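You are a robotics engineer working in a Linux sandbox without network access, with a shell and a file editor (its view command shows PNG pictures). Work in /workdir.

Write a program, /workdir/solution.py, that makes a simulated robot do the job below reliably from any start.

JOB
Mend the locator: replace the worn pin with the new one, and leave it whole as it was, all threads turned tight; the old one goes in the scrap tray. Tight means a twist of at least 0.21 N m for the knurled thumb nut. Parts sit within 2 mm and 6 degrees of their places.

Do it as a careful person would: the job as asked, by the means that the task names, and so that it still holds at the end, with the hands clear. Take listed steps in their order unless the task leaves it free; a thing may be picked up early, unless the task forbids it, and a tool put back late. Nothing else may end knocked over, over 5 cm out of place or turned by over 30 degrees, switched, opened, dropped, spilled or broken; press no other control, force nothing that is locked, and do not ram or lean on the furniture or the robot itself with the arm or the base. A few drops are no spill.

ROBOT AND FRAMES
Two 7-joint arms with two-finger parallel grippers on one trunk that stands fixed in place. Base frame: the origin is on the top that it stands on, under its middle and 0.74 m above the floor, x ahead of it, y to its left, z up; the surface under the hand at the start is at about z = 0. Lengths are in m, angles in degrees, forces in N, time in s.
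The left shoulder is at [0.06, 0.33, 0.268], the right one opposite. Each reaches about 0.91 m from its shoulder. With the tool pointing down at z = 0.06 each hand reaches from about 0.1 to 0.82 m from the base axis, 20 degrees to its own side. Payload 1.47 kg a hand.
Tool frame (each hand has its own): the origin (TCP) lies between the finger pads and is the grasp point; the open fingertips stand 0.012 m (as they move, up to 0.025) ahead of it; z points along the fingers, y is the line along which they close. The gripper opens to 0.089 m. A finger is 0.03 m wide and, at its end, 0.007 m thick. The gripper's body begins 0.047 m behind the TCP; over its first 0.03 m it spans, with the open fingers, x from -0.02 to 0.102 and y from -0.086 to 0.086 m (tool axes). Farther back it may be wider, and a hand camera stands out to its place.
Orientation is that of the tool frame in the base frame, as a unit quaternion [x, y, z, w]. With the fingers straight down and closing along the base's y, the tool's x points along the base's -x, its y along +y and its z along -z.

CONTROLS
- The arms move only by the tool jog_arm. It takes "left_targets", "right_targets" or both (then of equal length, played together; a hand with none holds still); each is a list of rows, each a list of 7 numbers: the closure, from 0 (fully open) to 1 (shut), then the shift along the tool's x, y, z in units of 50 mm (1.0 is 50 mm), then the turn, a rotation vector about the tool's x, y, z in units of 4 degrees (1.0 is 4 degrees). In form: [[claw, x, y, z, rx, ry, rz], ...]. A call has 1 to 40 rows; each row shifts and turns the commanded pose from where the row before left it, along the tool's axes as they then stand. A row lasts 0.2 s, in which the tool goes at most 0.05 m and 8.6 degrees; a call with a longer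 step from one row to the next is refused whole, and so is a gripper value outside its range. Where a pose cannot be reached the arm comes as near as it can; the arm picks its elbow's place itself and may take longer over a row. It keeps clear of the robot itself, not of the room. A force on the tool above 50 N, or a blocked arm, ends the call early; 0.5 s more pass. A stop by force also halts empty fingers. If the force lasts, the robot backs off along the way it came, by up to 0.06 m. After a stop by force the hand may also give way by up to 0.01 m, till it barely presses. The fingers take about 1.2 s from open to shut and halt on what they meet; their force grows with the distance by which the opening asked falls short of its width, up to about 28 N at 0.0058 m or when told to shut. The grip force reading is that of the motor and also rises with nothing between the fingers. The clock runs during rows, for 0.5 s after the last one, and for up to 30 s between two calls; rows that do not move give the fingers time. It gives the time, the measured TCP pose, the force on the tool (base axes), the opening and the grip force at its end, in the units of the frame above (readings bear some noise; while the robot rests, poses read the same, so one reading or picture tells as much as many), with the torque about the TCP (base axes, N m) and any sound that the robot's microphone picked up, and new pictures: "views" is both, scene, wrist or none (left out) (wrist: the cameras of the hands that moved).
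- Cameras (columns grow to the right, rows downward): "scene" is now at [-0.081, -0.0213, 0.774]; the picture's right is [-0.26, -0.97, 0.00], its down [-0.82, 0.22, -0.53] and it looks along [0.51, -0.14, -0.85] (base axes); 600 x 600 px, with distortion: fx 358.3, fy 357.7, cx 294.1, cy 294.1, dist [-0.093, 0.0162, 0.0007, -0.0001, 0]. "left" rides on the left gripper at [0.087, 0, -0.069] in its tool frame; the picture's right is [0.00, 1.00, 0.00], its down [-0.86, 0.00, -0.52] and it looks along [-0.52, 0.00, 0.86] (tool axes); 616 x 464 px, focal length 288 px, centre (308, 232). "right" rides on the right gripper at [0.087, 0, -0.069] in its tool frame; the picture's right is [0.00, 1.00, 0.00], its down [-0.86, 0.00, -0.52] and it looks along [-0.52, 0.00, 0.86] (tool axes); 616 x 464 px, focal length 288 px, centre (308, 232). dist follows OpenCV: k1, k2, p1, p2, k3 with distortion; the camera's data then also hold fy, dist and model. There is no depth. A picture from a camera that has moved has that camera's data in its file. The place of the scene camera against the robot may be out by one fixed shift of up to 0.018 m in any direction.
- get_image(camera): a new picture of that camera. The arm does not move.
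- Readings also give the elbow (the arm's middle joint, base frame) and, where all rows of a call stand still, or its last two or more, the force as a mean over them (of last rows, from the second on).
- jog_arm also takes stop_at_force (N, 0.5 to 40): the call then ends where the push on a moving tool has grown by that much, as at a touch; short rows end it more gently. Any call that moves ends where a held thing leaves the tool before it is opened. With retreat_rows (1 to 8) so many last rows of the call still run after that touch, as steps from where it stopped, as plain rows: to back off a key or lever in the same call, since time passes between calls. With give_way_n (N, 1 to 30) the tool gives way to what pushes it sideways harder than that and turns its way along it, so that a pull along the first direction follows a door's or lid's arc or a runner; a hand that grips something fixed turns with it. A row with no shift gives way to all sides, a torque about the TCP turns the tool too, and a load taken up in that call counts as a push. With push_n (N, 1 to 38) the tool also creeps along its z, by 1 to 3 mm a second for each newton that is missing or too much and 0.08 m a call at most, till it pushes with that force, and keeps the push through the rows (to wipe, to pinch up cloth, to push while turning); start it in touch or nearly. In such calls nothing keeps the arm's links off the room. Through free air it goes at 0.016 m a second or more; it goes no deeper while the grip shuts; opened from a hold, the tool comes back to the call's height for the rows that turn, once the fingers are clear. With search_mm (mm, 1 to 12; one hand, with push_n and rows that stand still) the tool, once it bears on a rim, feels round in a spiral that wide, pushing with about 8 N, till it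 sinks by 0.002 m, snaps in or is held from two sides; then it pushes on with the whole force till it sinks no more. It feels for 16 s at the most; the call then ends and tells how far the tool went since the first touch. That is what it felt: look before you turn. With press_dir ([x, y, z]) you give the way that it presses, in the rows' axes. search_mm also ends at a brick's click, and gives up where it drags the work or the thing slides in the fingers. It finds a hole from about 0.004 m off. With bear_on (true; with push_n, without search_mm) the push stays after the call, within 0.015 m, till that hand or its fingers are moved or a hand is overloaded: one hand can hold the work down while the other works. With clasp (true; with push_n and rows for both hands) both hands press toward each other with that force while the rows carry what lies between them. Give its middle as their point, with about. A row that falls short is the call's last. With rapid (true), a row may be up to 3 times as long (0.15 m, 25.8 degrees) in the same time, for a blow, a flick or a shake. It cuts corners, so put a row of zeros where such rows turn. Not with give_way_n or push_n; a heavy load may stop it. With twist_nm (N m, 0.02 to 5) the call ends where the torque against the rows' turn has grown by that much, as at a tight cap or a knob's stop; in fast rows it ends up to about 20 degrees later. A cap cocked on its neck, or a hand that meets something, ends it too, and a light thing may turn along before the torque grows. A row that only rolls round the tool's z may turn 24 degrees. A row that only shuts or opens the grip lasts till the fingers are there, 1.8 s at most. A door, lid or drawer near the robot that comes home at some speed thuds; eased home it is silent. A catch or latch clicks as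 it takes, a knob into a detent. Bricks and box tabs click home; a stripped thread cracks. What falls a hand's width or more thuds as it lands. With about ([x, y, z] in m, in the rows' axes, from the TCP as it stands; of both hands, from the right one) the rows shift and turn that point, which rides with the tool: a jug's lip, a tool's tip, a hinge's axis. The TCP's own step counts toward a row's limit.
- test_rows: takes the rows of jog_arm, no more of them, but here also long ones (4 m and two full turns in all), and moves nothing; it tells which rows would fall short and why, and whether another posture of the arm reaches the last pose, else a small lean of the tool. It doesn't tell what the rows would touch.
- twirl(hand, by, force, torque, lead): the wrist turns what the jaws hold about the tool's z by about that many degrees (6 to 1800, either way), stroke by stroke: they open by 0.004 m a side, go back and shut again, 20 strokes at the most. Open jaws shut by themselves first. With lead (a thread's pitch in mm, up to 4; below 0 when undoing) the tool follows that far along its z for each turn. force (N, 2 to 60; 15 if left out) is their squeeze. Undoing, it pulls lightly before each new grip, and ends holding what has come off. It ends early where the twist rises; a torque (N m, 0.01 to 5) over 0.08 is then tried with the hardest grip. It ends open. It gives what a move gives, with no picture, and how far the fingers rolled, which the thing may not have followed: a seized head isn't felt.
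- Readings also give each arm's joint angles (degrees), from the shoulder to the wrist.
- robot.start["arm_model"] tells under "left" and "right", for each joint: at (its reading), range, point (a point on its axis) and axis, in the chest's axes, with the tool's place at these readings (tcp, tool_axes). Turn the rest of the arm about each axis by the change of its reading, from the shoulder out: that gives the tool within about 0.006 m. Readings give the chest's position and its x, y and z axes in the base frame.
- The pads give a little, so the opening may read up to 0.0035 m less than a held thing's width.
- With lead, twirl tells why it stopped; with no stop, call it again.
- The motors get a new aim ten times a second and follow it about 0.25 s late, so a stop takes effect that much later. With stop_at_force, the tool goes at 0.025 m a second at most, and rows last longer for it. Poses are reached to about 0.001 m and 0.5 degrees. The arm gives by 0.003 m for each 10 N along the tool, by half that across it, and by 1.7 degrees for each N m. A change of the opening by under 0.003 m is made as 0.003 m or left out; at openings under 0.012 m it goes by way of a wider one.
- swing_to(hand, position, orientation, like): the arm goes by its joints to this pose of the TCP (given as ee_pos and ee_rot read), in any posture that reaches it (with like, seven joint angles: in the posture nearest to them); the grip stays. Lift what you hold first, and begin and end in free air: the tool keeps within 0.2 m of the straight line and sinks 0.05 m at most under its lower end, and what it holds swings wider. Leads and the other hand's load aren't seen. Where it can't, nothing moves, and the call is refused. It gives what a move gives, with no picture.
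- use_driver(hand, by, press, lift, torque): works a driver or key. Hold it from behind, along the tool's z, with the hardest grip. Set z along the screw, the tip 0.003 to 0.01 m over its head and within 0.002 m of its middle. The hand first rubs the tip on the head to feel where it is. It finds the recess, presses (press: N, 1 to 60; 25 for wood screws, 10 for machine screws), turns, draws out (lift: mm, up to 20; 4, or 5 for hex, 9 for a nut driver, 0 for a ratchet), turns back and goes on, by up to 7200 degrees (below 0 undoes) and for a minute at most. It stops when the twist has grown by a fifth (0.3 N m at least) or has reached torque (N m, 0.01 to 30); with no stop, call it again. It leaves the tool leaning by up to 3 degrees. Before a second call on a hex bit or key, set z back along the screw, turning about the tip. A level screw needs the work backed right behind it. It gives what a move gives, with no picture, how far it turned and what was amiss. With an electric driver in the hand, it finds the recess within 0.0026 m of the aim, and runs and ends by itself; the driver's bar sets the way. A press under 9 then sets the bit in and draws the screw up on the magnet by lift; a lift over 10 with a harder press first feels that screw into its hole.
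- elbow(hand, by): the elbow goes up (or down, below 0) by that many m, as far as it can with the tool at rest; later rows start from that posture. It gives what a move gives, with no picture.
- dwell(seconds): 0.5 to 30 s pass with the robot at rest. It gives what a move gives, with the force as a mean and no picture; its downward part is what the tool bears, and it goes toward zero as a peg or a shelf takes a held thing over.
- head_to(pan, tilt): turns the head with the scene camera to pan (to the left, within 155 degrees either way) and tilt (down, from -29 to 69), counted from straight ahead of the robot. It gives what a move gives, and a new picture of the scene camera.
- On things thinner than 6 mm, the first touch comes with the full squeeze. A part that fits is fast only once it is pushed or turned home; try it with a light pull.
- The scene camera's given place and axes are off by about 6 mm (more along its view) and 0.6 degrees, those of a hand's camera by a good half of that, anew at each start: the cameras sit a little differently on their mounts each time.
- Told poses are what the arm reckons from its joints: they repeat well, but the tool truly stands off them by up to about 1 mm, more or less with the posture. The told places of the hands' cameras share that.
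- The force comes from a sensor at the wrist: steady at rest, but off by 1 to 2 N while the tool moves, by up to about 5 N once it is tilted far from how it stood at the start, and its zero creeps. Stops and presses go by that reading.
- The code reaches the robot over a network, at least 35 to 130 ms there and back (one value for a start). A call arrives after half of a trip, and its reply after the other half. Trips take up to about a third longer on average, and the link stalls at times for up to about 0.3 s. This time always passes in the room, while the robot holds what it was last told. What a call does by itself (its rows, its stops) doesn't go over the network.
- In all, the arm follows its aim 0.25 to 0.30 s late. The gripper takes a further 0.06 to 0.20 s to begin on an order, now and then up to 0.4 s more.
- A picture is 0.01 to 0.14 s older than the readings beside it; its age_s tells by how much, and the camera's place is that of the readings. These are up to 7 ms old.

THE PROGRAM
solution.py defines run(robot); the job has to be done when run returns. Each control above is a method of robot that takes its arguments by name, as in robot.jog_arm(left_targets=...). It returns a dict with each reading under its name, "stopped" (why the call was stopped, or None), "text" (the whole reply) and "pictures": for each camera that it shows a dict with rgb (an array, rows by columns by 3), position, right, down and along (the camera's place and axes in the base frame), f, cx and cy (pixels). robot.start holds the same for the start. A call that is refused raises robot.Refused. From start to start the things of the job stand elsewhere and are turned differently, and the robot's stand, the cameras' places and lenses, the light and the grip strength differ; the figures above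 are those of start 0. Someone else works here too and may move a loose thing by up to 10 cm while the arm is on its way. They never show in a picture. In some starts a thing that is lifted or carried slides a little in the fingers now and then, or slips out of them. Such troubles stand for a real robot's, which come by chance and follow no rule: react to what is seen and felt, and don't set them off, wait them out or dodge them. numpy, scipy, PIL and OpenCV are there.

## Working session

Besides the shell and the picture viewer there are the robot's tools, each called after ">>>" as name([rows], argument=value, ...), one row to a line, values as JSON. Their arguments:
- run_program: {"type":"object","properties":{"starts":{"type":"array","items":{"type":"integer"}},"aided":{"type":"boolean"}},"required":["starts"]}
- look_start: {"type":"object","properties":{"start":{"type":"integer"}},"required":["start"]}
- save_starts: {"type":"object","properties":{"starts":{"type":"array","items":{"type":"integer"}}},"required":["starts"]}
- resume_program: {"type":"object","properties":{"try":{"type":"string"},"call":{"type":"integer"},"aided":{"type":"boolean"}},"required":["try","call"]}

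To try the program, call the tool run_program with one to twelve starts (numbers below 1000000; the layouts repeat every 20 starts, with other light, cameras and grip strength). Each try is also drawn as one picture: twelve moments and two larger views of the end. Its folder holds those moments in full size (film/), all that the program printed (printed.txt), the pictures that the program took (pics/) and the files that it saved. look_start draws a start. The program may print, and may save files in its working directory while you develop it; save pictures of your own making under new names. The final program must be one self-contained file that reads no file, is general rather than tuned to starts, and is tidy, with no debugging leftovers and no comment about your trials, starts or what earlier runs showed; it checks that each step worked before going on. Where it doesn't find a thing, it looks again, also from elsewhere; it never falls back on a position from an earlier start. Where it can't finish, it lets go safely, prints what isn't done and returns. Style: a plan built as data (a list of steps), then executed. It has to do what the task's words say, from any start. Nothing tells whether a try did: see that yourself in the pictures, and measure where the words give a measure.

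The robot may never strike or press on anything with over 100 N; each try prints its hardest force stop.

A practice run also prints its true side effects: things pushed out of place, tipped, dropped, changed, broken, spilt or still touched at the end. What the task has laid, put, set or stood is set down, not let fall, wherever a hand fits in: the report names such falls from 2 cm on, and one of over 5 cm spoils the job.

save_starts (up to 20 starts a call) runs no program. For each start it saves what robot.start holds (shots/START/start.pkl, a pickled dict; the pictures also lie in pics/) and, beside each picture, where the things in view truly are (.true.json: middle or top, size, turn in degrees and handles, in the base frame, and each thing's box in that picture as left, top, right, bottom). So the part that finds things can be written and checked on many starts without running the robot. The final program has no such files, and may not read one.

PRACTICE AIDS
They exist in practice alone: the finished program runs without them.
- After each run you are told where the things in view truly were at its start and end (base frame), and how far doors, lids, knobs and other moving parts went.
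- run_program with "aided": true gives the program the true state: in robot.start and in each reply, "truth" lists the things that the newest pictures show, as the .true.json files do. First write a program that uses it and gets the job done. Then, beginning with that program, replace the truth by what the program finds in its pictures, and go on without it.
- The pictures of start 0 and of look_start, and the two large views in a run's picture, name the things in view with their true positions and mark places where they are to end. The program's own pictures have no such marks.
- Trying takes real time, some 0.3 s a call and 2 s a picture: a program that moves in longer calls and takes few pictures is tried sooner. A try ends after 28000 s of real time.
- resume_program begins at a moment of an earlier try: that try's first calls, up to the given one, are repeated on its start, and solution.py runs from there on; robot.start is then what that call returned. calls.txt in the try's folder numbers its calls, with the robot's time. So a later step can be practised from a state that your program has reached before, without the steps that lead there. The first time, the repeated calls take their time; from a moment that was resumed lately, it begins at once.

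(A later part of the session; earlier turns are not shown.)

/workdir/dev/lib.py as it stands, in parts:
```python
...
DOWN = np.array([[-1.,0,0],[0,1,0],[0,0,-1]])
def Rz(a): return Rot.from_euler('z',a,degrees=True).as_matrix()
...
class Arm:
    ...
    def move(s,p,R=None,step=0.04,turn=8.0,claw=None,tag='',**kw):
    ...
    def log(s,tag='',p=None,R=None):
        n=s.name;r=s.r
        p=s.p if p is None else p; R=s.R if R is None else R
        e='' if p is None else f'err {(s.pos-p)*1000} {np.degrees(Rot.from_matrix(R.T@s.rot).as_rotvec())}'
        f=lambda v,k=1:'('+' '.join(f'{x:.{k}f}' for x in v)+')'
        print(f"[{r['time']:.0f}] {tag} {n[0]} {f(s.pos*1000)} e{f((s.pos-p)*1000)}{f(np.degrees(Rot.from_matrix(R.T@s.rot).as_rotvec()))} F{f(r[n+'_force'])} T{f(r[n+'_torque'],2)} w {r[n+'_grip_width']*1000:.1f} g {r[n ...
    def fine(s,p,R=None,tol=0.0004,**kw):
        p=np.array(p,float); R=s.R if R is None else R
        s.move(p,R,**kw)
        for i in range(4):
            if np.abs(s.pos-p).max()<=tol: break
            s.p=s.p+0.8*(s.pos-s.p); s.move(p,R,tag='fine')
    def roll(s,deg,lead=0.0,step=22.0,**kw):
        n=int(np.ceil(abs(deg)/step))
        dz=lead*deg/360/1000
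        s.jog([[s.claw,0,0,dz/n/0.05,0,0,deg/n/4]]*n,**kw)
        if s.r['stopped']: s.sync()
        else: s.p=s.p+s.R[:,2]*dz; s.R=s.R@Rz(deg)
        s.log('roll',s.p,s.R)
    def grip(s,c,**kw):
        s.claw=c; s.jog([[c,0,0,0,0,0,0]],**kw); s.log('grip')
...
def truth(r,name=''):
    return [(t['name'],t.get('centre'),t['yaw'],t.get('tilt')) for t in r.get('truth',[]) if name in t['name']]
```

View /tmp/a.png

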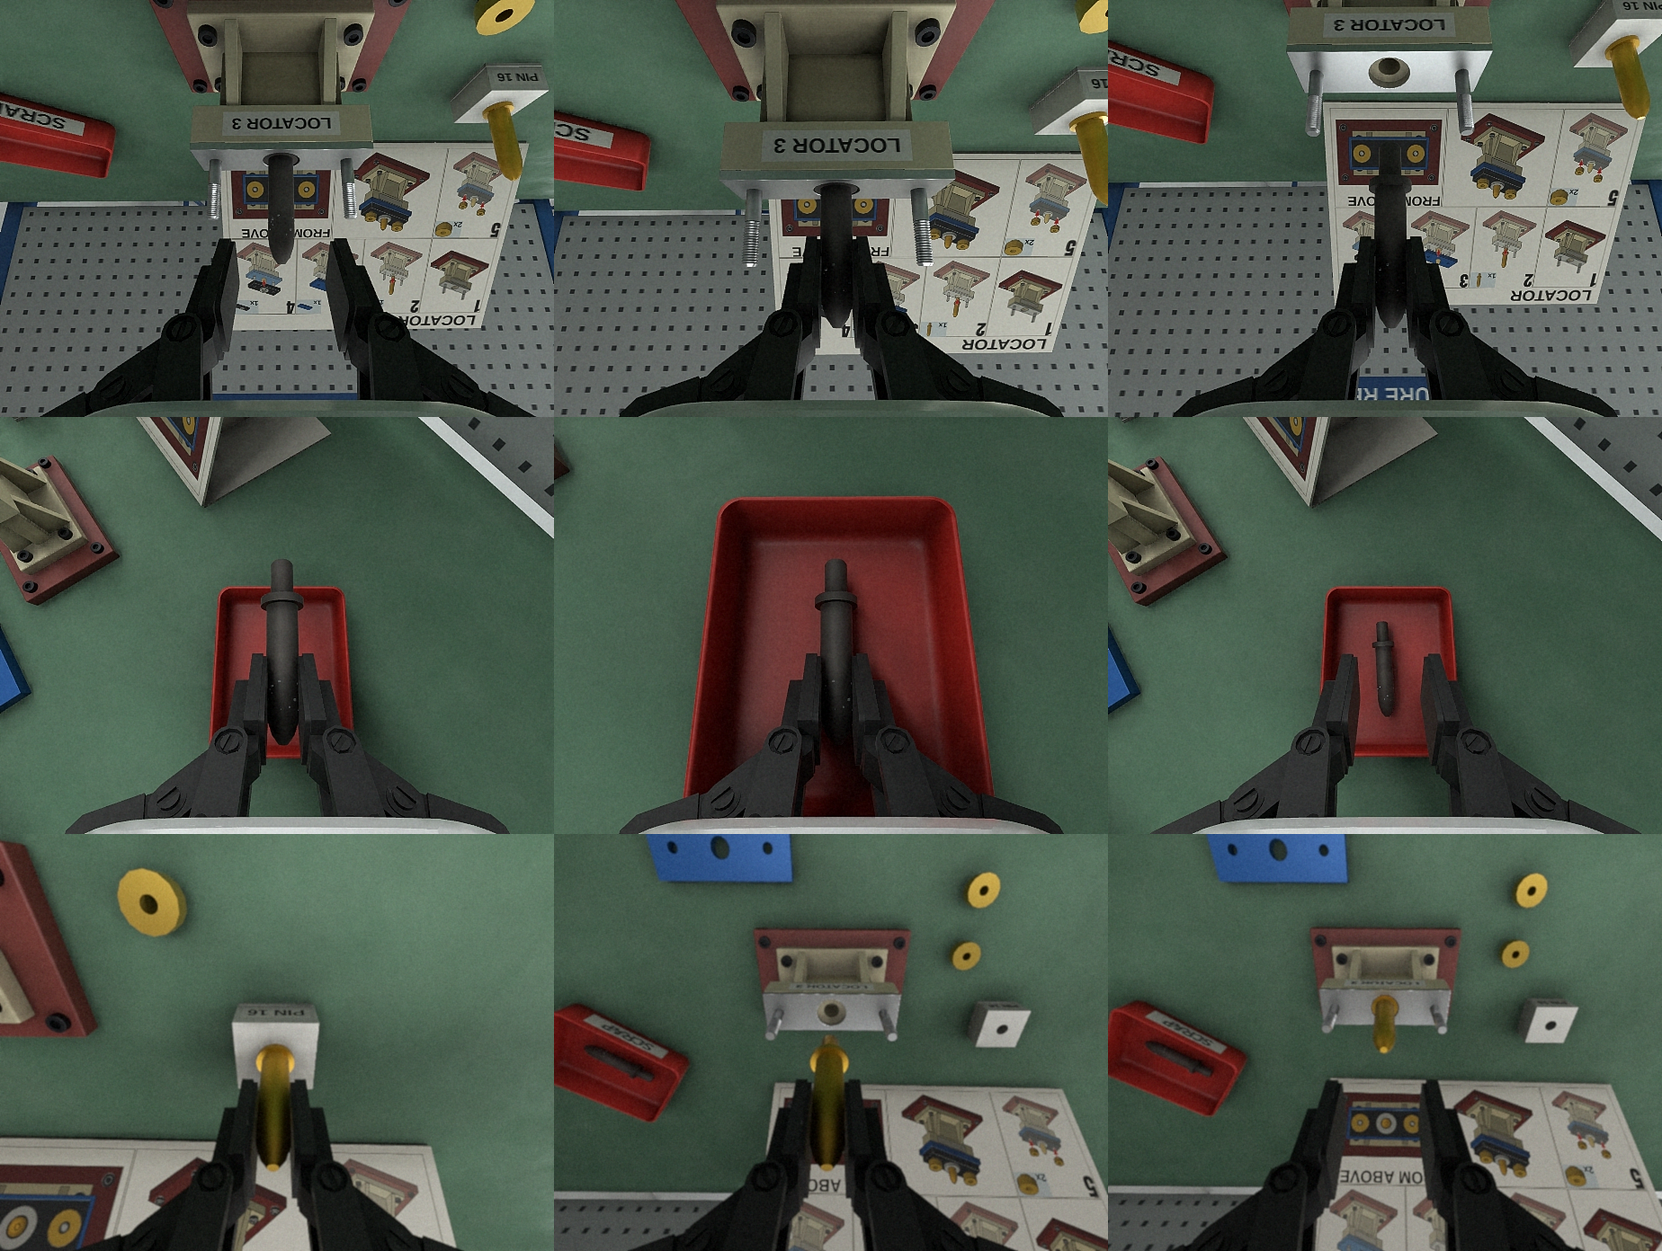

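```bash
cd /workdir; ls runs/007_start0/film; python3 -c "
from PIL import Image
W=Image.new('RGB',(1800,1200))
import glob
f=sorted(glob.glob('runs/007_start0/film/*'))[-1]
im=Image.open(f); print(im.size)
W.paste(im.crop((150,250,450,550)).resize((600,600),Image.BICUBIC),(0,0))
for k,(s,b) in enumerate([(12,(0,200,300,500)),(5,(0,300,300,600)),(13,(300,300,600,600)),(18,(0,300,300,600)),(1,(100,300,400,600))]):
    W.paste(Image.open(f'shots/{s}/pics/000_scene.png').crop(b).resize((600,600),Image.BICUBIC),(((k+1)%3)*600,((k+1)//3)*600))
W.resize((1500,1000)).save('/tmp/a.png')"
```

```text
00_244s.png
01_258s.png
02_273s.png
03_288s.png
04_304s.png
05_321s.png
06_321s.png
07_339s.png
08_357s.png
09_377s.png
10_397s.png
11_403s.png
(640, 400)
```

View /tmp/a.png

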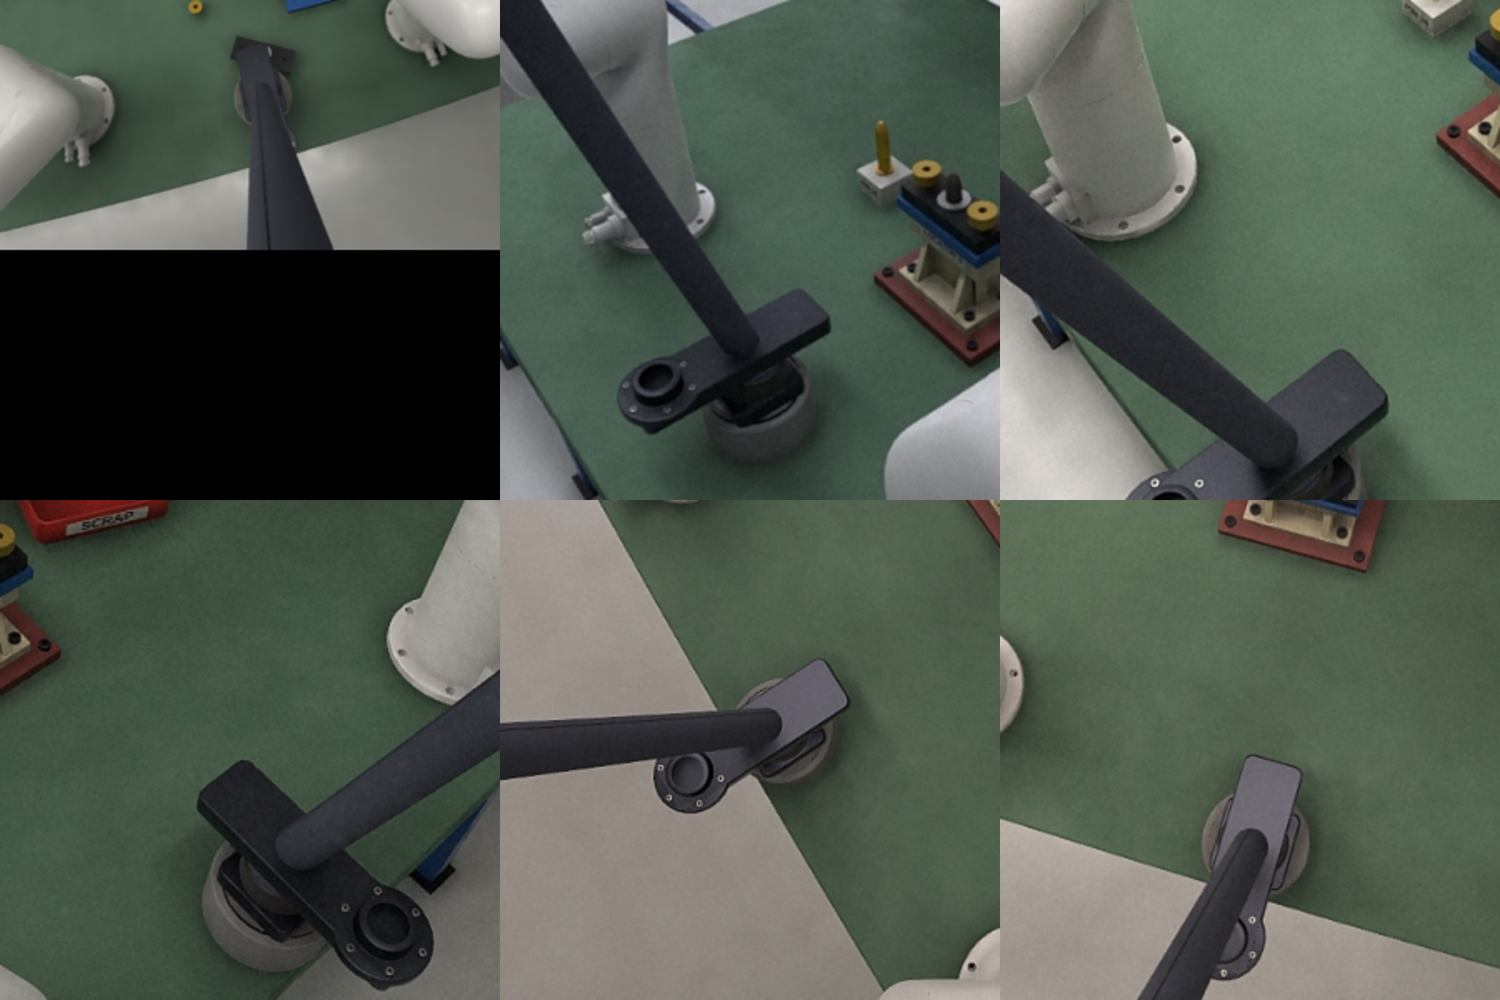

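```bash
cd /workdir; cat > dev/e7.py <<'E'
def run(robot):
    A=Arm(robot,'right')
    c=np.array([0.285,-0.05]); Q=DOWN@Rz(90)
    def pic(name='',cam='right'):
        r=robot.get_image(camera=cam); print('   PIC',truth(r,name))
    A.move([*c,0.21],Q,claw=0.3); A.fine([*c,0.1425],step=0.015); A.grip(1)
    for dx,dy,da in ((0,0,1.0),(0,0,2),(0,0,3),(0.002,0,0),(0,0.003,0)):
        A.move([*c,0.198],Q,step=0.015)
        A.fine([c[0]+dx,c[1]+dy,0.198],Q@Rz(da))
        A.move([c[0]+dx,c[1]+dy,0.139],step=0.004,stop_at_force=12,tag=f'ins {dx} {dy} {da}')
    A.move([*c,0.198],Q,step=0.015); A.fine([*c,0.198],Q)
    A.move([*c,0.139],step=0.004,stop_at_force=12,tag=f'ins'); A.grip(0.3); pic('block')
    A.move([*c,0.22])
    for src,dst,offs in (((0.2,0.09),(0.285,-0.092),(2.5,1.5,0.0)),((0.2595,0.09),(0.285,-0.008),(0.8,))):
        A.move([*src,0.22],DOWN,claw=0.45)
        A.fine([*src,0.0325]); A.grip(1); pic('nut')
        A.move([*src,0.22]); A.move([*dst,0.22]); pic('nut')
        for dx in offs:
            A.fine([dst[0]+dx/1000,dst[1],0.18],step=0.02)
            A.move([dst[0]+dx/1000,dst[1],0.166],step=0.001,stop_at_force=4,tag=f'touch {dx}'); pic('nut')
        A.move(A.p-[0,0,0.001],tag='press')
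        A.roll(270,1.25); pic('nut')
        p=A.p.copy(); A.move(p+[0,0,0.003],tag='pull'); A.move(p,tag='back')
        for k in range(9):
            A.grip(0.61); A.roll(-280); A.fine([*dst,A.p[2]],tol=0.0007); A.grip(1)
            A.roll(280,1.25,twist_nm=0.1); 
            if A.r['stopped']: print(A.r['stopped']); break
        pic('nut')
        for k in range(6):
            A.roll(3,step=1.5)
            if abs(A.r['right_torque'][2])>0.35: break
        A.r=robot.dwell(seconds=1); A.log('dwell')
        A.grip(0.61); pic('nut'); A.move([*dst,0.22]); A.roll(-A.r['right_joint angles'][6]-120)
E
cat dev/lib.py dev/e7.py > solution.py
```

```text
(no output)
```

>>> resume_program(try="005_start0", call=131, aided=true)

```text
start 0: the program ran to its end; ended at 545 s after 197 calls; force stops 0; side effects: none; picture: runs/008_start0/film.png
truly, at the start (base frame, m): new pin middle [0.34, 0.15, 0.053], turned -90.0 degrees; blue keeper plate middle [0.285, -0.05, 0.11], turned -90.0 degrees; black rest block middle [0.285, -0.05, 0.127], turned -90.0 degrees; knurled thumb nut middle [0.285, -0.008, 0.141], turned -90.0 degrees; knurled thumb nut middle [0.285, -0.092, 0.141], turned -90.0 degrees; worn pin middle [0.285, -0.05, 0.124], turned -90.0 degrees; loc scrap top [0.408, -0.337, 0.004], turned -126.0 degrees; leaflet middle [0.543, 0.077, 0.133], turned -91.0 degrees; scrap tray middle [0.408, -0.337, 0.018], turned -126.0 degrees
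truly, at the end (base frame, m): new pin middle [0.34, 0.15, 0.053], turned -90.0 degrees; blue keeper plate middle [0.285, -0.05, 0.11], turned -90.0 degrees; black rest block middle [0.285, -0.05, 0.127], turned -90.0 degrees; knurled thumb nut middle [0.285, -0.008, 0.141], turned 87.0 degrees; knurled thumb nut middle [0.285, -0.092, 0.141], turned 87.0 degrees; worn pin middle [0.285, -0.05, 0.124], turned -90.0 degrees; loc scrap top [0.408, -0.337, 0.004], turned -126.0 degrees; leaflet middle [0.543, 0.077, 0.133], turned -91.0 degrees; scrap tray middle [0.408, -0.337, 0.018], turned -126.0 degrees
] roll r (285.4 -8.6 164.8) e(0.4 -0.6 0.1)(-0.0 0.1 -0.2) F(-0.2 -0.1 0.0) T(-0.06 -0.03 0.03) w 26.0 g 28.2 q(23 -12 31 139 8 52 139) 
[528] grip r (285.4 -8.6 164.8) e(0.4 -0.6 0.1)(-0.0 0.1 -0.2) F(0.0 0.3 -0.4) T(-0.06 -0.01 0.01) w 35.2 g 0.0 q(23 -12 31 139 8 52 139) 
[532] roll r (285.5 -8.5 164.5) e(0.5 -0.5 -0.2)(-0.0 0.1 -0.2) F(0.0 -0.2 0.0) T(0.03 0.01 -0.01) w 35.2 g 0.0 q(48 -10 7 139 2 51 -137) 
[532]  r (285.5 -8.4 164.5) e(0.5 -0.4 -0.2)(-0.0 0.1 0.1) F(-0.1 0.0 0.0) T(-0.01 -0.02 0.01) w 35.2 g 0.1 q(48 -10 7 139 2 51 -136) 
[534] grip r (285.5 -8.3 164.6) e(0.5 -0.3 -0.1)(-0.0 0.1 0.1) F(-0.1 0.5 0.1) T(0.01 -0.01 -0.01) w 27.1 g 28.4 q(48 -10 7 139 2 51 -136) 
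[535] roll r (285.5 -8.4 164.5) e(0.0 0.0 0.0)(0.0 0.0 0.0) F(0.3 0.1 -0.2) T(-0.01 0.03 -0.04) w 26.0 g 27.9 q(45 -10 9 139 2 51 -115) stopped in row 3 (right hand): the torque grew by the amount
stopped in row 3 (right hand): the torque grew by the amount asked; the commanded pose is now the measured one
   PIC [('knurled thumb nut', [0.285, -0.008, 0.141], 101.0, 0), ('knurled thumb nut', [0.285, -0.092, 0.141], 87.0, 0)]
[536] roll r (285.5 -8.4 164.5) e(0.0 0.0 0.0)(-0.0 -0.0 -0.2) F(0.4 0.3 0.1) T(0.01 0.03 0.11) w 26.0 g 27.8 q(45 -10 10 139 2 51 -112) 
[537] roll r (285.5 -8.4 164.5) e(0.0 0.0 0.0)(-0.0 -0.0 -0.5) F(0.4 0.1 0.1) T(0.03 0.07 0.10) w 26.0 g 27.9 q(45 -10 10 139 2 51 -109) 
[538] roll r (285.5 -8.3 164.5) e(0.0 0.1 0.0)(-0.0 -0.0 -0.7) F(-0.1 -0.1 -0.1) T(-0.01 -0.07 0.25) w 26.0 g 27.6 q(45 -10 10 139 2 51 -106) 
[539] roll r (285.4 -8.3 164.5) e(-0.1 0.1 0.0)(0.1 -0.2 -0.6) F(-0.3 -0.6 0.3) T(-0.03 -0.06 0.34) w 26.0 g 27.8 q(44 -10 10 139 2 51 -103) 
[540] roll r (285.4 -8.3 164.5) e(-0.1 0.1 0.0)(-0.0 -0.1 -0.6) F(-0.1 -0.2 0.4) T(-0.05 -0.02 0.40) w 26.0 g 28.1 q(44 -10 11 139 2 51 -100) 
[542] dwell r (285.4 -8.3 164.5) e(-0.1 0.1 0.0)(0.2 -0.2 -0.2) F(0.4 1.0 0.1) T(0.07 -0.18 0.22) w 26.0 g 28.1 q(44 -10 11 139 2 51 -100) 
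[543] grip r (285.4 -8.3 164.4) e(-0.1 0.1 -0.1)(0.1 -0.2 -0.2) F(-0.4 0.1 0.1) T(-0.02 -0.07 0.02) w 35.2 g 0.1 q(44 -10 11 139 2 51 -100) 
   PIC [('knurled thumb nut', [0.285, -0.008, 0.141], 87.0, 0), ('knurled thumb nut', [0.285, -0.092, 0.141], 87.0, 0)]
[544]  r (284.1 -8.3 220.1) e(-0.9 -0.3 0.1)(0.1 -0.2 -0.2) F(0.0 -0.2 0.0) T(0.01 -0.02 0.00) w 35.2 g 0.1 q(44 -15 10 133 3 61 -100) 
[545] roll r (284.5 -8.2 220.2) e(-0.5 -0.2 0.2)(-0.0 -0.1 -0.0) F(0.0 -0.1 0.0) T(-0.01 0.00 0.01) w 35.2 g 0.2 q(46 -14 8 133 2 61 -119)
```

```bash
cd /workdir/runs/008_start0; cut -c1-165 printed.txt | grep -v -E "\] fine|\]  r|g 0\.[0-9] q" | sed 's/knurled thumb //g; s/ q([^)]*)//' | head -75
```

```text
[253] grip r (284.8 -50.1 142.4) e(-0.2 -0.1 -0.1)(-0.2 -0.0 0.2) F(0.1 0.5 0.1) T(-0.18 0.01 -0.06) w 42.1 g 27.6 
[262] ins 0 0 1.0 r (285.2 -50.2 146.3) e(0.2 -0.2 7.3)(-0.2 0.0 -0.1) F(1.0 0.7 -6.8) T(-0.01 -0.03 0.15) w 42.1 g 27.6 stopped in row 15 
[270] ins 0 0 2 r (286.0 -49.7 166.5) e(1.0 0.3 27.5)(-0.0 -0.2 0.3) F(1.2 -0.5 -6.4) T(0.04 0.04 0.04) w 42.1 g 28.2 stopped in row 11 (ri
[277] ins 0 0 3 r (286.0 -49.7 168.3) e(1.0 0.3 29.3)(-0.2 -0.1 -0.2) F(2.3 -0.7 -4.5) T(-0.08 -0.06 0.11) w 42.1 g 27.7 stopped in row 11 
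[283] ins 0.002 0 0 r (287.4 -49.8 168.1) e(0.4 0.2 29.1)(0.1 0.2 0.2) F(-0.1 0.3 -5.3) T(0.00 0.04 0.01) w 42.1 g 27.6 stopped in row 11 (
[288] ins 0 0.003 0 r (285.0 -47.5 168.0) e(0.0 -0.5 29.0)(-0.0 0.2 0.2) F(0.4 -0.9 -5.4) T(-0.01 0.07 0.00) w 42.1 g 27.6 stopped in row 1
[297] ins r (285.0 -49.8 142.0) e(0.0 0.2 3.0)(-0.2 0.1 0.2) F(0.0 -0.5 -0.7) T(0.03 -0.07 -0.04) w 42.1 g 27.5 
   PIC [('black rest block', [0.285, -0.05, 0.127], -90.0, 0)]
[308] grip r (200.4 90.4 32.8) e(0.4 0.4 0.3)(0.3 0.2 -0.1) F(0.1 -0.1 -0.3) T(-0.01 0.01 0.00) w 26.0 g 27.4 
   PIC [('nut', [0.259, 0.09, 0.009], 113.0, 0), ('nut', [0.2, 0.09, 0.009], 113.0, 0)]
   PIC [('nut', [0.259, 0.09, 0.009], 113.0, 0), ('nut', [0.287, -0.09, 0.196], 113.0, 0)]
[319] touch 2.5 r (287.3 -91.6 174.8) e(-0.2 0.4 8.8)(0.3 0.2 -0.1) F(0.4 0.0 0.5) T(-0.03 0.05 0.00) w 26.0 g 28.2 stopped in row 9 (rig
   PIC [('nut', [0.259, 0.09, 0.009], 113.0, 0), ('nut', [0.287, -0.092, 0.151], 113.0, 0)]
[326] touch 1.5 r (286.5 -92.3 174.9) e(0.0 -0.3 8.9)(0.0 0.0 0.0) F(-0.2 -0.2 0.5) T(0.00 -0.03 0.01) w 26.0 g 28.2 stopped in row 8 (ri
   PIC [('nut', [0.259, 0.09, 0.009], 113.0, 0), ('nut', [0.286, -0.092, 0.151], 113.0, 0)]
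[330] touch 0.0 r (284.9 -91.8 172.4) e(-0.1 0.2 6.4)(0.0 0.0 0.0) F(0.1 0.0 0.2) T(-0.03 0.00 0.00) w 26.0 g 27.6 stopped in row 9 (righ
   PIC [('nut', [0.259, 0.09, 0.009], 113.0, 0), ('nut', [0.285, -0.092, 0.148], 113.0, 0)]
[330] press r (285.0 -91.8 172.4) e(0.1 0.0 1.0)(0.0 0.0 0.0) F(-0.8 -0.9 2.4) T(-0.03 0.01 0.00) w 26.0 g 27.6 
[334] roll r (285.3 -92.4 171.4) e(0.4 -0.6 0.9)(0.1 -0.3 0.3) F(2.9 -1.3 3.2) T(-0.06 -0.03 0.04) w 26.0 g 28.0 
   PIC [('nut', [0.259, 0.09, 0.009], 113.0, 0), ('nut', [0.285, -0.092, 0.148], -158.0, 0)]
[335] pull r (285.3 -92.4 171.4) e(0.4 -0.6 -2.1)(0.1 -0.4 0.3) F(5.9 1.2 -3.9) T(0.04 -0.08 0.04) w 26.0 g 27.8 
[335] back r (285.3 -92.4 171.4) e(0.4 -0.6 0.9)(0.1 -0.3 0.3) F(2.8 -1.3 3.4) T(-0.02 -0.02 0.03) w 26.0 g 27.8 
[342] grip r (284.9 -92.0 170.4) e(-0.1 0.0 -0.1)(0.0 -0.3 0.4) F(0.2 -0.6 -0.2) T(-0.02 0.00 -0.02) w 27.1 g 27.8 
[346] roll r (285.0 -92.4 169.5) e(0.0 -0.4 0.0)(0.3 -0.3 0.5) F(3.5 -0.8 -0.2) T(0.02 -0.03 0.03) w 26.0 g 28.1 
[354] grip r (284.9 -92.0 169.6) e(-0.1 0.0 0.1)(0.1 -0.1 0.4) F(0.4 -1.7 0.4) T(-0.04 0.01 -0.02) w 27.1 g 28.0 
[358] roll r (285.0 -92.3 168.5) e(0.0 -0.3 -0.0)(-0.0 -0.3 0.0) F(-0.3 0.0 0.2) T(-0.04 0.00 0.03) w 26.0 g 28.4 
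[364] grip r (285.0 -91.9 168.0) e(0.0 0.1 -0.5)(0.2 -0.2 -0.1) F(0.3 -1.3 0.0) T(0.01 0.02 -0.02) w 27.1 g 28.0 
[367] roll r (285.1 -91.9 167.2) e(0.1 0.1 -0.3)(-0.1 -0.3 0.2) F(0.0 -0.3 0.1) T(-0.01 -0.02 0.01) w 26.0 g 28.1 
[374] grip r (284.9 -92.0 167.2) e(-0.1 0.0 -0.3)(0.0 -0.1 0.0) F(0.4 -1.7 -0.1) T(0.05 0.01 0.00) w 27.1 g 27.6 
[378] roll r (285.2 -92.1 166.1) e(0.2 -0.1 -0.5)(0.1 -0.3 0.1) F(0.1 0.2 -0.3) T(-0.01 0.01 -0.02) w 26.0 g 27.9 
[384] grip r (285.2 -92.0 166.1) e(0.2 0.0 -0.5)(0.0 -0.1 0.2) F(0.7 -2.8 0.3) T(0.04 0.03 -0.01) w 27.1 g 27.7 
[388] roll r (285.1 -92.1 164.8) e(0.1 -0.1 -0.8)(-0.1 -0.3 0.2) F(0.7 -0.2 2.4) T(0.01 0.22 -0.03) w 26.0 g 28.1 
[396] grip r (284.4 -92.1 166.2) e(-0.6 -0.1 0.6)(0.0 -0.1 0.4) F(0.6 -0.8 0.1) T(-0.01 0.04 -0.03) w 27.1 g 28.1 
[400] roll r (285.2 -92.6 165.1) e(0.2 -0.6 0.5)(-0.0 -0.3 0.3) F(-0.9 -0.8 3.7) T(-0.03 -0.07 0.04) w 26.0 g 28.3 
[408] grip r (285.0 -92.0 164.4) e(0.0 0.0 -0.2)(-0.1 -0.2 0.0) F(0.1 0.0 0.0) T(-0.07 0.00 0.02) w 27.1 g 27.9 
[412] roll r (285.3 -92.2 163.6) e(0.3 -0.2 -0.1)(-0.1 -0.2 0.3) F(1.0 -0.8 0.1) T(-0.01 0.05 -0.01) w 26.0 g 27.8 
[418] grip r (284.9 -92.1 163.2) e(-0.1 -0.1 -0.5)(-0.2 0.1 0.0) F(0.0 0.4 -0.1) T(0.01 0.00 0.00) w 27.1 g 27.7 
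[420] roll r (285.0 -92.0 163.2) e(0.0 0.0 0.0)(0.0 0.0 0.0) F(0.9 1.5 -0.4) T(-0.09 0.10 -0.09) w 25.5 g 27.6 stopped in row 3 (right ha
stopped in row 3 (right hand): the torque grew by the amount asked; the commanded pose is now the measured one
   PIC [('nut', [0.259, 0.09, 0.009], 113.0, 0), ('nut', [0.285, -0.092, 0.141], 104.0, 0)]
[421] roll r (285.0 -92.0 163.2) e(0.0 0.0 0.0)(-0.0 0.0 -0.4) F(0.5 -0.2 0.4) T(-0.05 0.01 0.19) w 25.5 g 27.3 
[422] roll r (285.1 -91.9 163.2) e(0.1 0.1 0.0)(-0.0 0.0 -0.5) F(-0.1 -0.1 0.1) T(-0.01 -0.06 0.25) w 26.0 g 27.8 
[423] roll r (285.1 -91.9 163.2) e(0.1 0.1 0.0)(-0.0 0.1 -0.5) F(0.3 0.0 0.1) T(0.03 0.00 0.22) w 26.0 g 28.6 
[424] roll r (285.0 -91.9 163.2) e(0.0 0.1 0.0)(-0.0 0.1 -0.4) F(0.8 -0.1 -0.2) T(-0.02 0.02 0.35) w 26.0 g 27.9 
[425] roll r (285.0 -91.9 163.2) e(0.0 0.1 0.0)(-0.0 0.1 -0.7) F(0.6 -0.1 0.2) T(0.00 0.01 0.30) w 26.0 g 27.9 
[426] roll r (285.0 -91.9 163.1) e(0.0 0.1 -0.1)(-0.1 0.2 -0.8) F(0.2 0.2 -0.2) T(0.01 -0.03 0.46) w 26.0 g 27.5 
[427] dwell r (284.9 -91.9 163.1) e(-0.1 0.1 -0.1)(-0.1 0.2 -0.2) F(1.7 2.1 -0.2) T(-0.18 0.11 0.17) w 26.0 g 27.9 
   PIC [('nut', [0.259, 0.09, 0.009], 113.0, 0), ('nut', [0.285, -0.092, 0.141], 87.0, 0)]
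[435] grip r (259.7 89.9 32.2) e(0.2 -0.1 -0.3)(-0.3 0.0 0.0) F(0.2 0.3 -0.2) T(-0.05 0.02 0.01) w 25.5 g 27.9 
   PIC [('nut', [0.259, 0.09, 0.009], 113.0, 0), ('nut', [0.285, -0.092, 0.141], 87.0, 0)]
   PIC [('nut', [0.285, -0.009, 0.196], 112.0, 0), ('nut', [0.285, -0.092, 0.141], 87.0, 0)]
[442] touch 0.8 r (285.4 -8.1 173.4) e(-0.4 -0.1 7.4)(-0.2 -0.1 0.0) F(0.3 0.2 0.1) T(-0.04 0.05 0.02) w 25.5 g 27.7 stopped in row 8 (righ
   PIC [('nut', [0.285, -0.008, 0.148], 113.0, 0), ('nut', [0.285, -0.092, 0.141], 87.0, 0)]
[442] press r (285.4 -8.1 173.4) e(0.0 0.0 1.0)(-0.0 0.1 -0.1) F(-2.6 -0.3 2.6) T(-0.07 0.07 -0.02) w 25.5 g 27.3 
[446] roll r (285.3 -7.7 172.3) e(-0.1 0.4 0.8)(-0.1 0.1 0.2) F(-2.6 -0.7 3.4) T(0.00 0.08 0.03) w 26.0 g 27.7 
   PIC [('nut', [0.285, -0.008, 0.148], -158.0, 0), ('nut', [0.285, -0.092, 0.141], 87.0, 0)]
[447] pull r (285.3 -7.7 172.3) e(-0.1 0.4 -2.2)(-0.1 0.1 0.2) F(-1.1 2.2 -3.3) T(0.06 -0.01 0.01) w 26.0 g 28.2 
[448] back r (285.3 -7.7 172.3) e(-0.1 0.4 0.8)(-0.1 0.1 0.2) F(-3.4 -0.6 3.5) T(0.00 0.05 0.01) w 26.0 g 28.4 
[456] grip r (285.0 -8.0 172.1) e(0.0 0.0 0.6)(0.2 0.2 -0.1) F(0.1 -1.3 0.4) T(-0.04 0.01 -0.01) w 27.1 g 28.2 
[460] roll r (285.0 -8.4 170.9) e(-0.0 -0.4 0.4)(-0.0 0.3 0.5) F(3.2 -0.4 0.2) T(0.00 -0.01 0.03) w 26.0 g 28.1 
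[466] grip r (284.7 -8.3 170.1) e(-0.3 -0.3 -0.4)(0.2 0.3 -0.1) F(0.5 -1.1 0.5) T(-0.06 0.02 -0.01) w 27.1 g 28.1 
[471] roll r (285.0 -8.9 169.3) e(-0.0 -0.9 -0.2)(-0.0 0.3 0.4) F(2.0 -2.8 0.9) T(-0.02 0.00 0.01) w 26.0 g 28.0 
[479] grip r (284.7 -8.1 169.9) e(-0.3 -0.1 0.4)(0.1 -0.1 0.0) F(0.0 -0.5 0.3) T(-0.05 -0.02 -0.02) w 27.1 g 27.7 
[482] roll r (285.2 -8.0 168.9) e(0.2 -0.0 0.4)(-0.0 0.1 0.3) F(0.7 0.2 -0.1) T(-0.04 0.01 0.02) w 26.0 g 28.0 
[489] grip r (285.5 -8.1 168.6) e(0.5 -0.1 0.1)(0.1 0.0 0.0) F(0.3 -1.9 0.5) T(-0.07 -0.02 -0.01) w 27.1 g 27.5 
[493] roll r (285.0 -7.7 167.7) e(-0.0 0.3 0.1)(-0.1 0.1 0.2) F(-0.6 -1.5 2.9) T(0.01 -0.01 0.04) w 26.0 g 28.0 
[499] grip r (285.2 -8.0 167.4) e(0.2 0.0 -0.2)(-0.0 0.1 0.0) F(0.5 -2.3 0.0) T(-0.07 0.00 -0.04) w 27.1 g 28.5 
[504] roll r (285.2 -7.7 166.3) e(0.2 0.3 -0.3)(-0.1 0.1 0.2) F(-1.2 -0.8 2.8) T(-0.07 -0.04 0.00) w 26.0 g 27.6 
[512] grip r (284.9 -8.1 167.0) e(-0.1 -0.1 0.4)(-0.0 0.0 -0.1) F(0.1 -0.8 0.0) T(0.01 0.01 0.00) w 27.1 g 27.7 
[515] roll r (285.2 -8.2 166.3) e(0.2 -0.2 0.7)(-0.0 0.3 0.2) F(0.2 0.0 -0.2) T(-0.03 0.01 -0.01) w 26.0 g 27.8 
[522] grip r (284.9 -8.2 166.0) e(-0.1 -0.2 0.4)(-0.0 0.2 0.0) F(0.2 -1.1 0.4) T(-0.02 0.00 -0.02) w 27.1 g 27.5 
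[527] roll r (285.4 -8.6 164.8) e(0.4 -0.6 0.1)(-0.0 0.1 -0.2) F(-0.2 -0.1 0.0) T(-0.06 -0.03 0.03) w 26.0 g 28.2 
[534] grip r (285.5 -8.3 164.6) e(0.5 -0.3 -0.1)(-0.0 0.1 0.1) F(-0.1 0.5 0.1) T(0.01 -0.01 -0.01) w 27.1 g 28.4 
[535] roll r (285.5 -8.4 164.5) e(0.0 0.0 0.0)(0.0 0.0 0.0) F(0.3 0.1 -0.2) T(-0.01 0.03 -0.04) w 26.0 g 27.9 stopped in row 3 (right hand)
stopped in row 3 (right hand): the torque grew by the amount asked; the commanded pose is now the measured one
```

```bash
cd /workdir; df -h . | tail -1
cat > dev/p0_head.py <<'E'
"""Mend the locator: swap its worn pin for the new one and screw it together again.

Lengths are in metres, angles in degrees, forces in newtons. A hand's attitude is a roll about the
vertical and then a tilt about the line along which the fingers close (above 0: camera side up).
"""
from collections import namedtuple
from itertools import product

import cv2
import numpy as np
from scipy import ndimage
from scipy.optimize import least_squares
from scipy.spatial.transform import Rotation

UP = np.array([0.0, 0.0, 1.0])


class Trouble(Exception):
    """Something did not go as it should; the step may be tried again."""


# ---------------------------------------------------------------- geometry

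Pose = namedtuple("Pose", "axes at")


def turn(axis, degrees):
    return Rotation.from_euler(axis, degrees, degrees=True).as_matrix()


def apply(pose, points):
    return np.asarray(points) @ pose.axes.T + pose.at


def compose(outer, inner):
    return Pose(outer.axes @ inner.axes, apply(outer, inner.at))


def invert(pose):
    return Pose(pose.axes.T, -pose.axes.T @ pose.at)


def heading(vector):
    return np.degrees(np.arctan2(vector[1], vector[0]))


def wrap(angle, period=360.0):
    return (angle + period / 2) % period - period / 2


def attitude(roll, tilt=0.0):
    return turn("y", 180) @ turn("z", roll) @ turn("y", tilt)


def at_height(point, z):
    return np.array([point[0], point[1], z])

E
cat > dev/p2_hand.py <<'E'

# ---------------------------------------------------------------- hands

FULL_OPENING = 0.0888
TRAVEL_Z = 0.23


def fingertip(opening):
    """How far the fingertips stand ahead of the TCP."""
    return np.interp(opening, [0.0, 0.022, 0.036, 0.049, 0.062, 0.089],
                     [0.0246, 0.0254, 0.0246, 0.0232, 0.0208, 0.0122])


class Hand:
    """One arm with its gripper and camera. `aim` is the pose that the arm was last told to hold."""

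    def __init__(self, robot, name):
        self.robot, self.name, self.reply = robot, name, robot.start
        self.side = 1 if name == "right" else -1
        self.shoulder = np.array(robot.start["arm_model"][name]["point"][0][:2])
        self.camera = Camera()
        self.closure, self.roll = 1 - self.opening / FULL_OPENING, 0.0
        self.adopt_pose()

    def reading(self, what):
        return np.array(self.reply[f"{self.name}_{what}"])

    @property
    def pose(self):
        return Pose(Rotation.from_quat(self.reading("ee_rot")).as_matrix(), self.reading("ee_pos"))

    @property
    def opening(self):
        return float(self.reading("grip_width"))

    def adopt_pose(self):
        self.aim = self.pose
        self.roll += wrap(90 - heading(self.aim.axes[:, 1]) - self.roll)
        self.tilt = np.degrees(np.arctan2(self.aim.axes[2, 0], -self.aim.axes[2, 2]))

    def reach(self, point):
        return np.linalg.norm(np.asarray(point)[..., :2] - self.shoulder, axis=-1)

    def roll_at(self, point, wrist):
        """The roll at which the last joint reads about `wrist` with the tool over this point."""
        return self.side * (wrist + 180) - heading(point[:2] - self.shoulder)

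    def rolls_like(self, roll, point, period=360.0):
        """The rolls that equal this one within the period and that the wrist can take, easiest first."""
        easy = self.roll_at(point, -70)
        rolls = [roll + period * (k + round((easy - roll) / period)) for k in range(-2, 3)]
        return sorted((r for r in rolls if abs(r - self.roll_at(point, 0)) <= 165), key=lambda r: abs(r - easy))

    def rows(self, waypoints, step, swing):
        """Rows from the aim through waypoints (point, roll, tilt), at most `step` and `swing` each."""
        rows, last, start = [], self.aim, np.r_[self.aim.at, self.roll, self.tilt]
        for point, roll, tilt in waypoints:
            end = np.r_[point, roll, tilt]
            span = end - start
            count = int(np.ceil(max(np.linalg.norm(span[:3]) / step, np.linalg.norm(span[3:]) / swing, 0.5)))
            for k in range(1, count + 1):
                state = start + span * k / count
                pose = Pose(attitude(*state[3:]), state[:3])
                change = compose(invert(last), pose)
                twist = Rotation.from_matrix(change.axes).as_rotvec(degrees=True)
                rows.append([float(v) for v in (self.closure, *change.at / 0.05, *twist / 4)])
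                last = pose
            start = end
        return rows

    def can_follow(self, waypoints):
        rows = self.rows(waypoints, 0.12, 45)
        if len(rows) > 40:
            return False
        try:
            return "every row is in reach" in self.robot.test_rows(**{f"{self.name}_targets": rows})["text"]
        except self.robot.Refused:
            return False

    def jog(self, rows, **options):
        """Plays rows; tells why they were stopped, if they were."""
        for k in range(0, len(rows), 40):
            self.reply = self.robot.jog_arm(**{f"{self.name}_targets": rows[k:k + 40]}, **options)
            if self.reply["stopped"]:
                self.adopt_pose()
                return self.reply["stopped"]
        return None

    def follow(self, waypoints, step=0.035, **options):
        stopped = self.jog(self.rows(waypoints, step, 7.0), **options)
        if not stopped:
            point, self.roll, self.tilt = waypoints[-1]
            self.aim = Pose(attitude(self.roll, self.tilt), np.array(point, float))
        return stopped

    def go(self, point, roll=None, tilt=None, step=0.035):
        """A move through free air."""
        self.glide([(point, self.roll if roll is None else roll, self.tilt if tilt is None else tilt)], step)

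    def glide(self, waypoints, step=0.035):
        stopped = self.follow(waypoints, step)
        if stopped:
            raise Trouble(f"the {self.name} arm was stopped ({stopped})")
        if np.linalg.norm(self.pose.at - self.aim.at) > 0.012:
            self.adopt_pose()
            raise Trouble(f"the {self.name} arm fell short of its aim")

    def route(self, point, roll, tilt, height=TRAVEL_Z):
        """Waypoints up, across and down to a pose."""
        here = self.aim.at
        return [(at_height(here, max(here[2], height)), self.roll, self.tilt),
                (at_height(point, max(point[2], height)), roll, tilt), (point, roll, tilt)]

    def settle(self, point, roll=None, tilt=None, within=0.0005):
        """Goes to a pose in free air and corrects what the arm's friction leaves over."""
        roll, tilt = self.roll if roll is None else roll, self.tilt if tilt is None else tilt
        self.go(point, roll, tilt, step=0.02)
        for _ in range(3):
            lean = Rotation.from_matrix(self.aim.axes.T @ self.pose.axes).as_rotvec(degrees=True)
            miss = self.pose.at - point
            if np.abs(miss).max() <= within and np.abs(lean).max() <= 0.4:
                break
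            share = 0.7 if np.abs(miss).max() < 0.0012 else 1.0
            self.aim = Pose(self.aim.axes @ Rotation.from_rotvec(share * lean, degrees=True).as_matrix(),
                            self.aim.at + share * miss)
            self.go(point, roll, tilt)

    def feel(self, point, force, step=0.003):
        """Moves slowly toward a point; True if something was touched on the way."""
        stopped = self.follow([(point, self.roll, self.tilt)], step, stop_at_force=force)
        if stopped and "left the tool" in stopped:
            raise Trouble(f"the {self.name} hand lost what it held")
        return bool(stopped)

    def twist(self, degrees, sink=0.0, step=20.0, **options):
        """Rolls about the tool's own axis while sinking along it; tells why it was stopped."""
        count = int(np.ceil(abs(degrees) / step))
        row = [float(v) for v in (self.closure, 0, 0, sink / count / 0.05, 0, 0, degrees / count / 4)]
        self.roll += degrees
        stopped = self.jog([row] * count, **options)
        if not stopped:
            self.aim = compose(self.aim, Pose(turn("z", degrees), np.array([0, 0, sink])))
        return stopped

    def open_to(self, opening):
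        self.closure = float(np.clip(1 - opening / FULL_OPENING, 0, 1))
        self.jog([[self.closure, 0, 0, 0, 0, 0, 0]])

    def look(self):
        self.reply = self.robot.get_image(camera=self.name)
        return View(self.camera, self.reply["pictures"][self.name], self.pose.at, self.opening)

E
cat > dev/hooks.py <<'E'

import json as _json, os as _os
np.set_printoptions(precision=4, suppress=True, linewidth=200)
_f=lambda v,k=1:'('+' '.join(f'{x:.{k}f}' for x in v)+')'
import sys as _sys
def _who():
    fr=_sys._getframe(2); out=[]
    while fr and len(out)<4:
        n=fr.f_code.co_name
        if n not in ('jog','follow','glide','_jog','_look','<lambda>','run','_run'): out.append(n)
        fr=fr.f_back
    return '<'.join(out[:3])
_jog0=Hand.jog
def _jog(s,rows,**kw):
    st=_jog0(s,rows,**kw); r=s.reply; n=s.name
    with open('moves.txt','a') as o:
        print(f"[{r['time']:.0f}] {_who()} {n[0]} {_f(s.pose.at*1000)} r{90-heading(s.pose.axes[:,1]):.1f} t{np.degrees(np.arctan2(s.pose.axes[2,0],-s.pose.axes[2,2])):.1f} F{_f(r[n+'_force'])} Tz{r[n+'_torque'][2]:.2f} w{s.opening*1000:.1f} q{_f(r[n+'_joint angles'],0)} {str(st or '')[-200:][:70]} {[l for l in r['text'].splitlines() if 'sound' in l or 'heard' in l] or ''}",file=o)
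    return st
Hand.jog=_jog
_look0=Hand.look; _n=[0]
def _look(s):
    v=_look0(s); r=s.reply; p=r['pictures'][s.name]; _n[0]+=1; v.number=_n[0]
    with open('views.jsonl','a') as o:
        print(_json.dumps(dict(n=_n[0],who=_who(),hand=s.name,time=r['time'],at=list(s.pose.at),opening=s.opening,mount=list(getattr(s.camera,'mount',[])),pic={k:(np.asarray(x).tolist()) for k,x in p.items() if k!='rgb'},truth=r.get('truth'))),file=o)
    with open('moves.txt','a') as o: print(f"[{r['time']:.0f}] VIEW {_n[0]} {_who()}",file=o)
    return v
Hand.look=_look
E
cat > /tmp/stub.py <<'E'
class Camera: pass
class View:
    def __init__(s,*a): pass
E
cat > dev/e8.py <<'E'
def run(robot):
    H={n:Hand(robot,n) for n in ('left','right')}
    def park(h):
        p=np.array([0.28,-0.48*h.side,0.34]); h.go(p,h.roll_at(p,-120),0)
    tr=[t for t in robot.start['truth'] if t['name']=='blue keeper plate'][0]
    c=np.array(tr['centre'])
    for h in H.values(): park(h)
    for n in ('left','right'):
        h=H[n]; s=h.side
        h.go([0.24,-0.2*s,0.38],0,15); h.look()
        h.go([0.24,0.02*s,0.38],0,15); h.look()
        for dx,dy,z,r,t in ((0.03,0.0,0.27,0,0),(0,0.0,0.2,0,0),(0.0,0.03,0.21,90,0),(0.04,-0.04,0.25,90,20),(0.0,0,0.205,180,0),(0.02,0.03,0.23,240,0)):
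            R=attitude(r*s)
            h.go(at_height(c,z)+R@[dx,dy,0],r*s,t); h.look()
        h.go(at_height(c,0.3),90*s,0)
        park(h)
E
cat dev/p0_head.py /tmp/stub.py dev/p2_hand.py dev/hooks.py dev/e8.py > solution.py
```

```text
/dev/vda        252G  1.5G   80G   2% /
```

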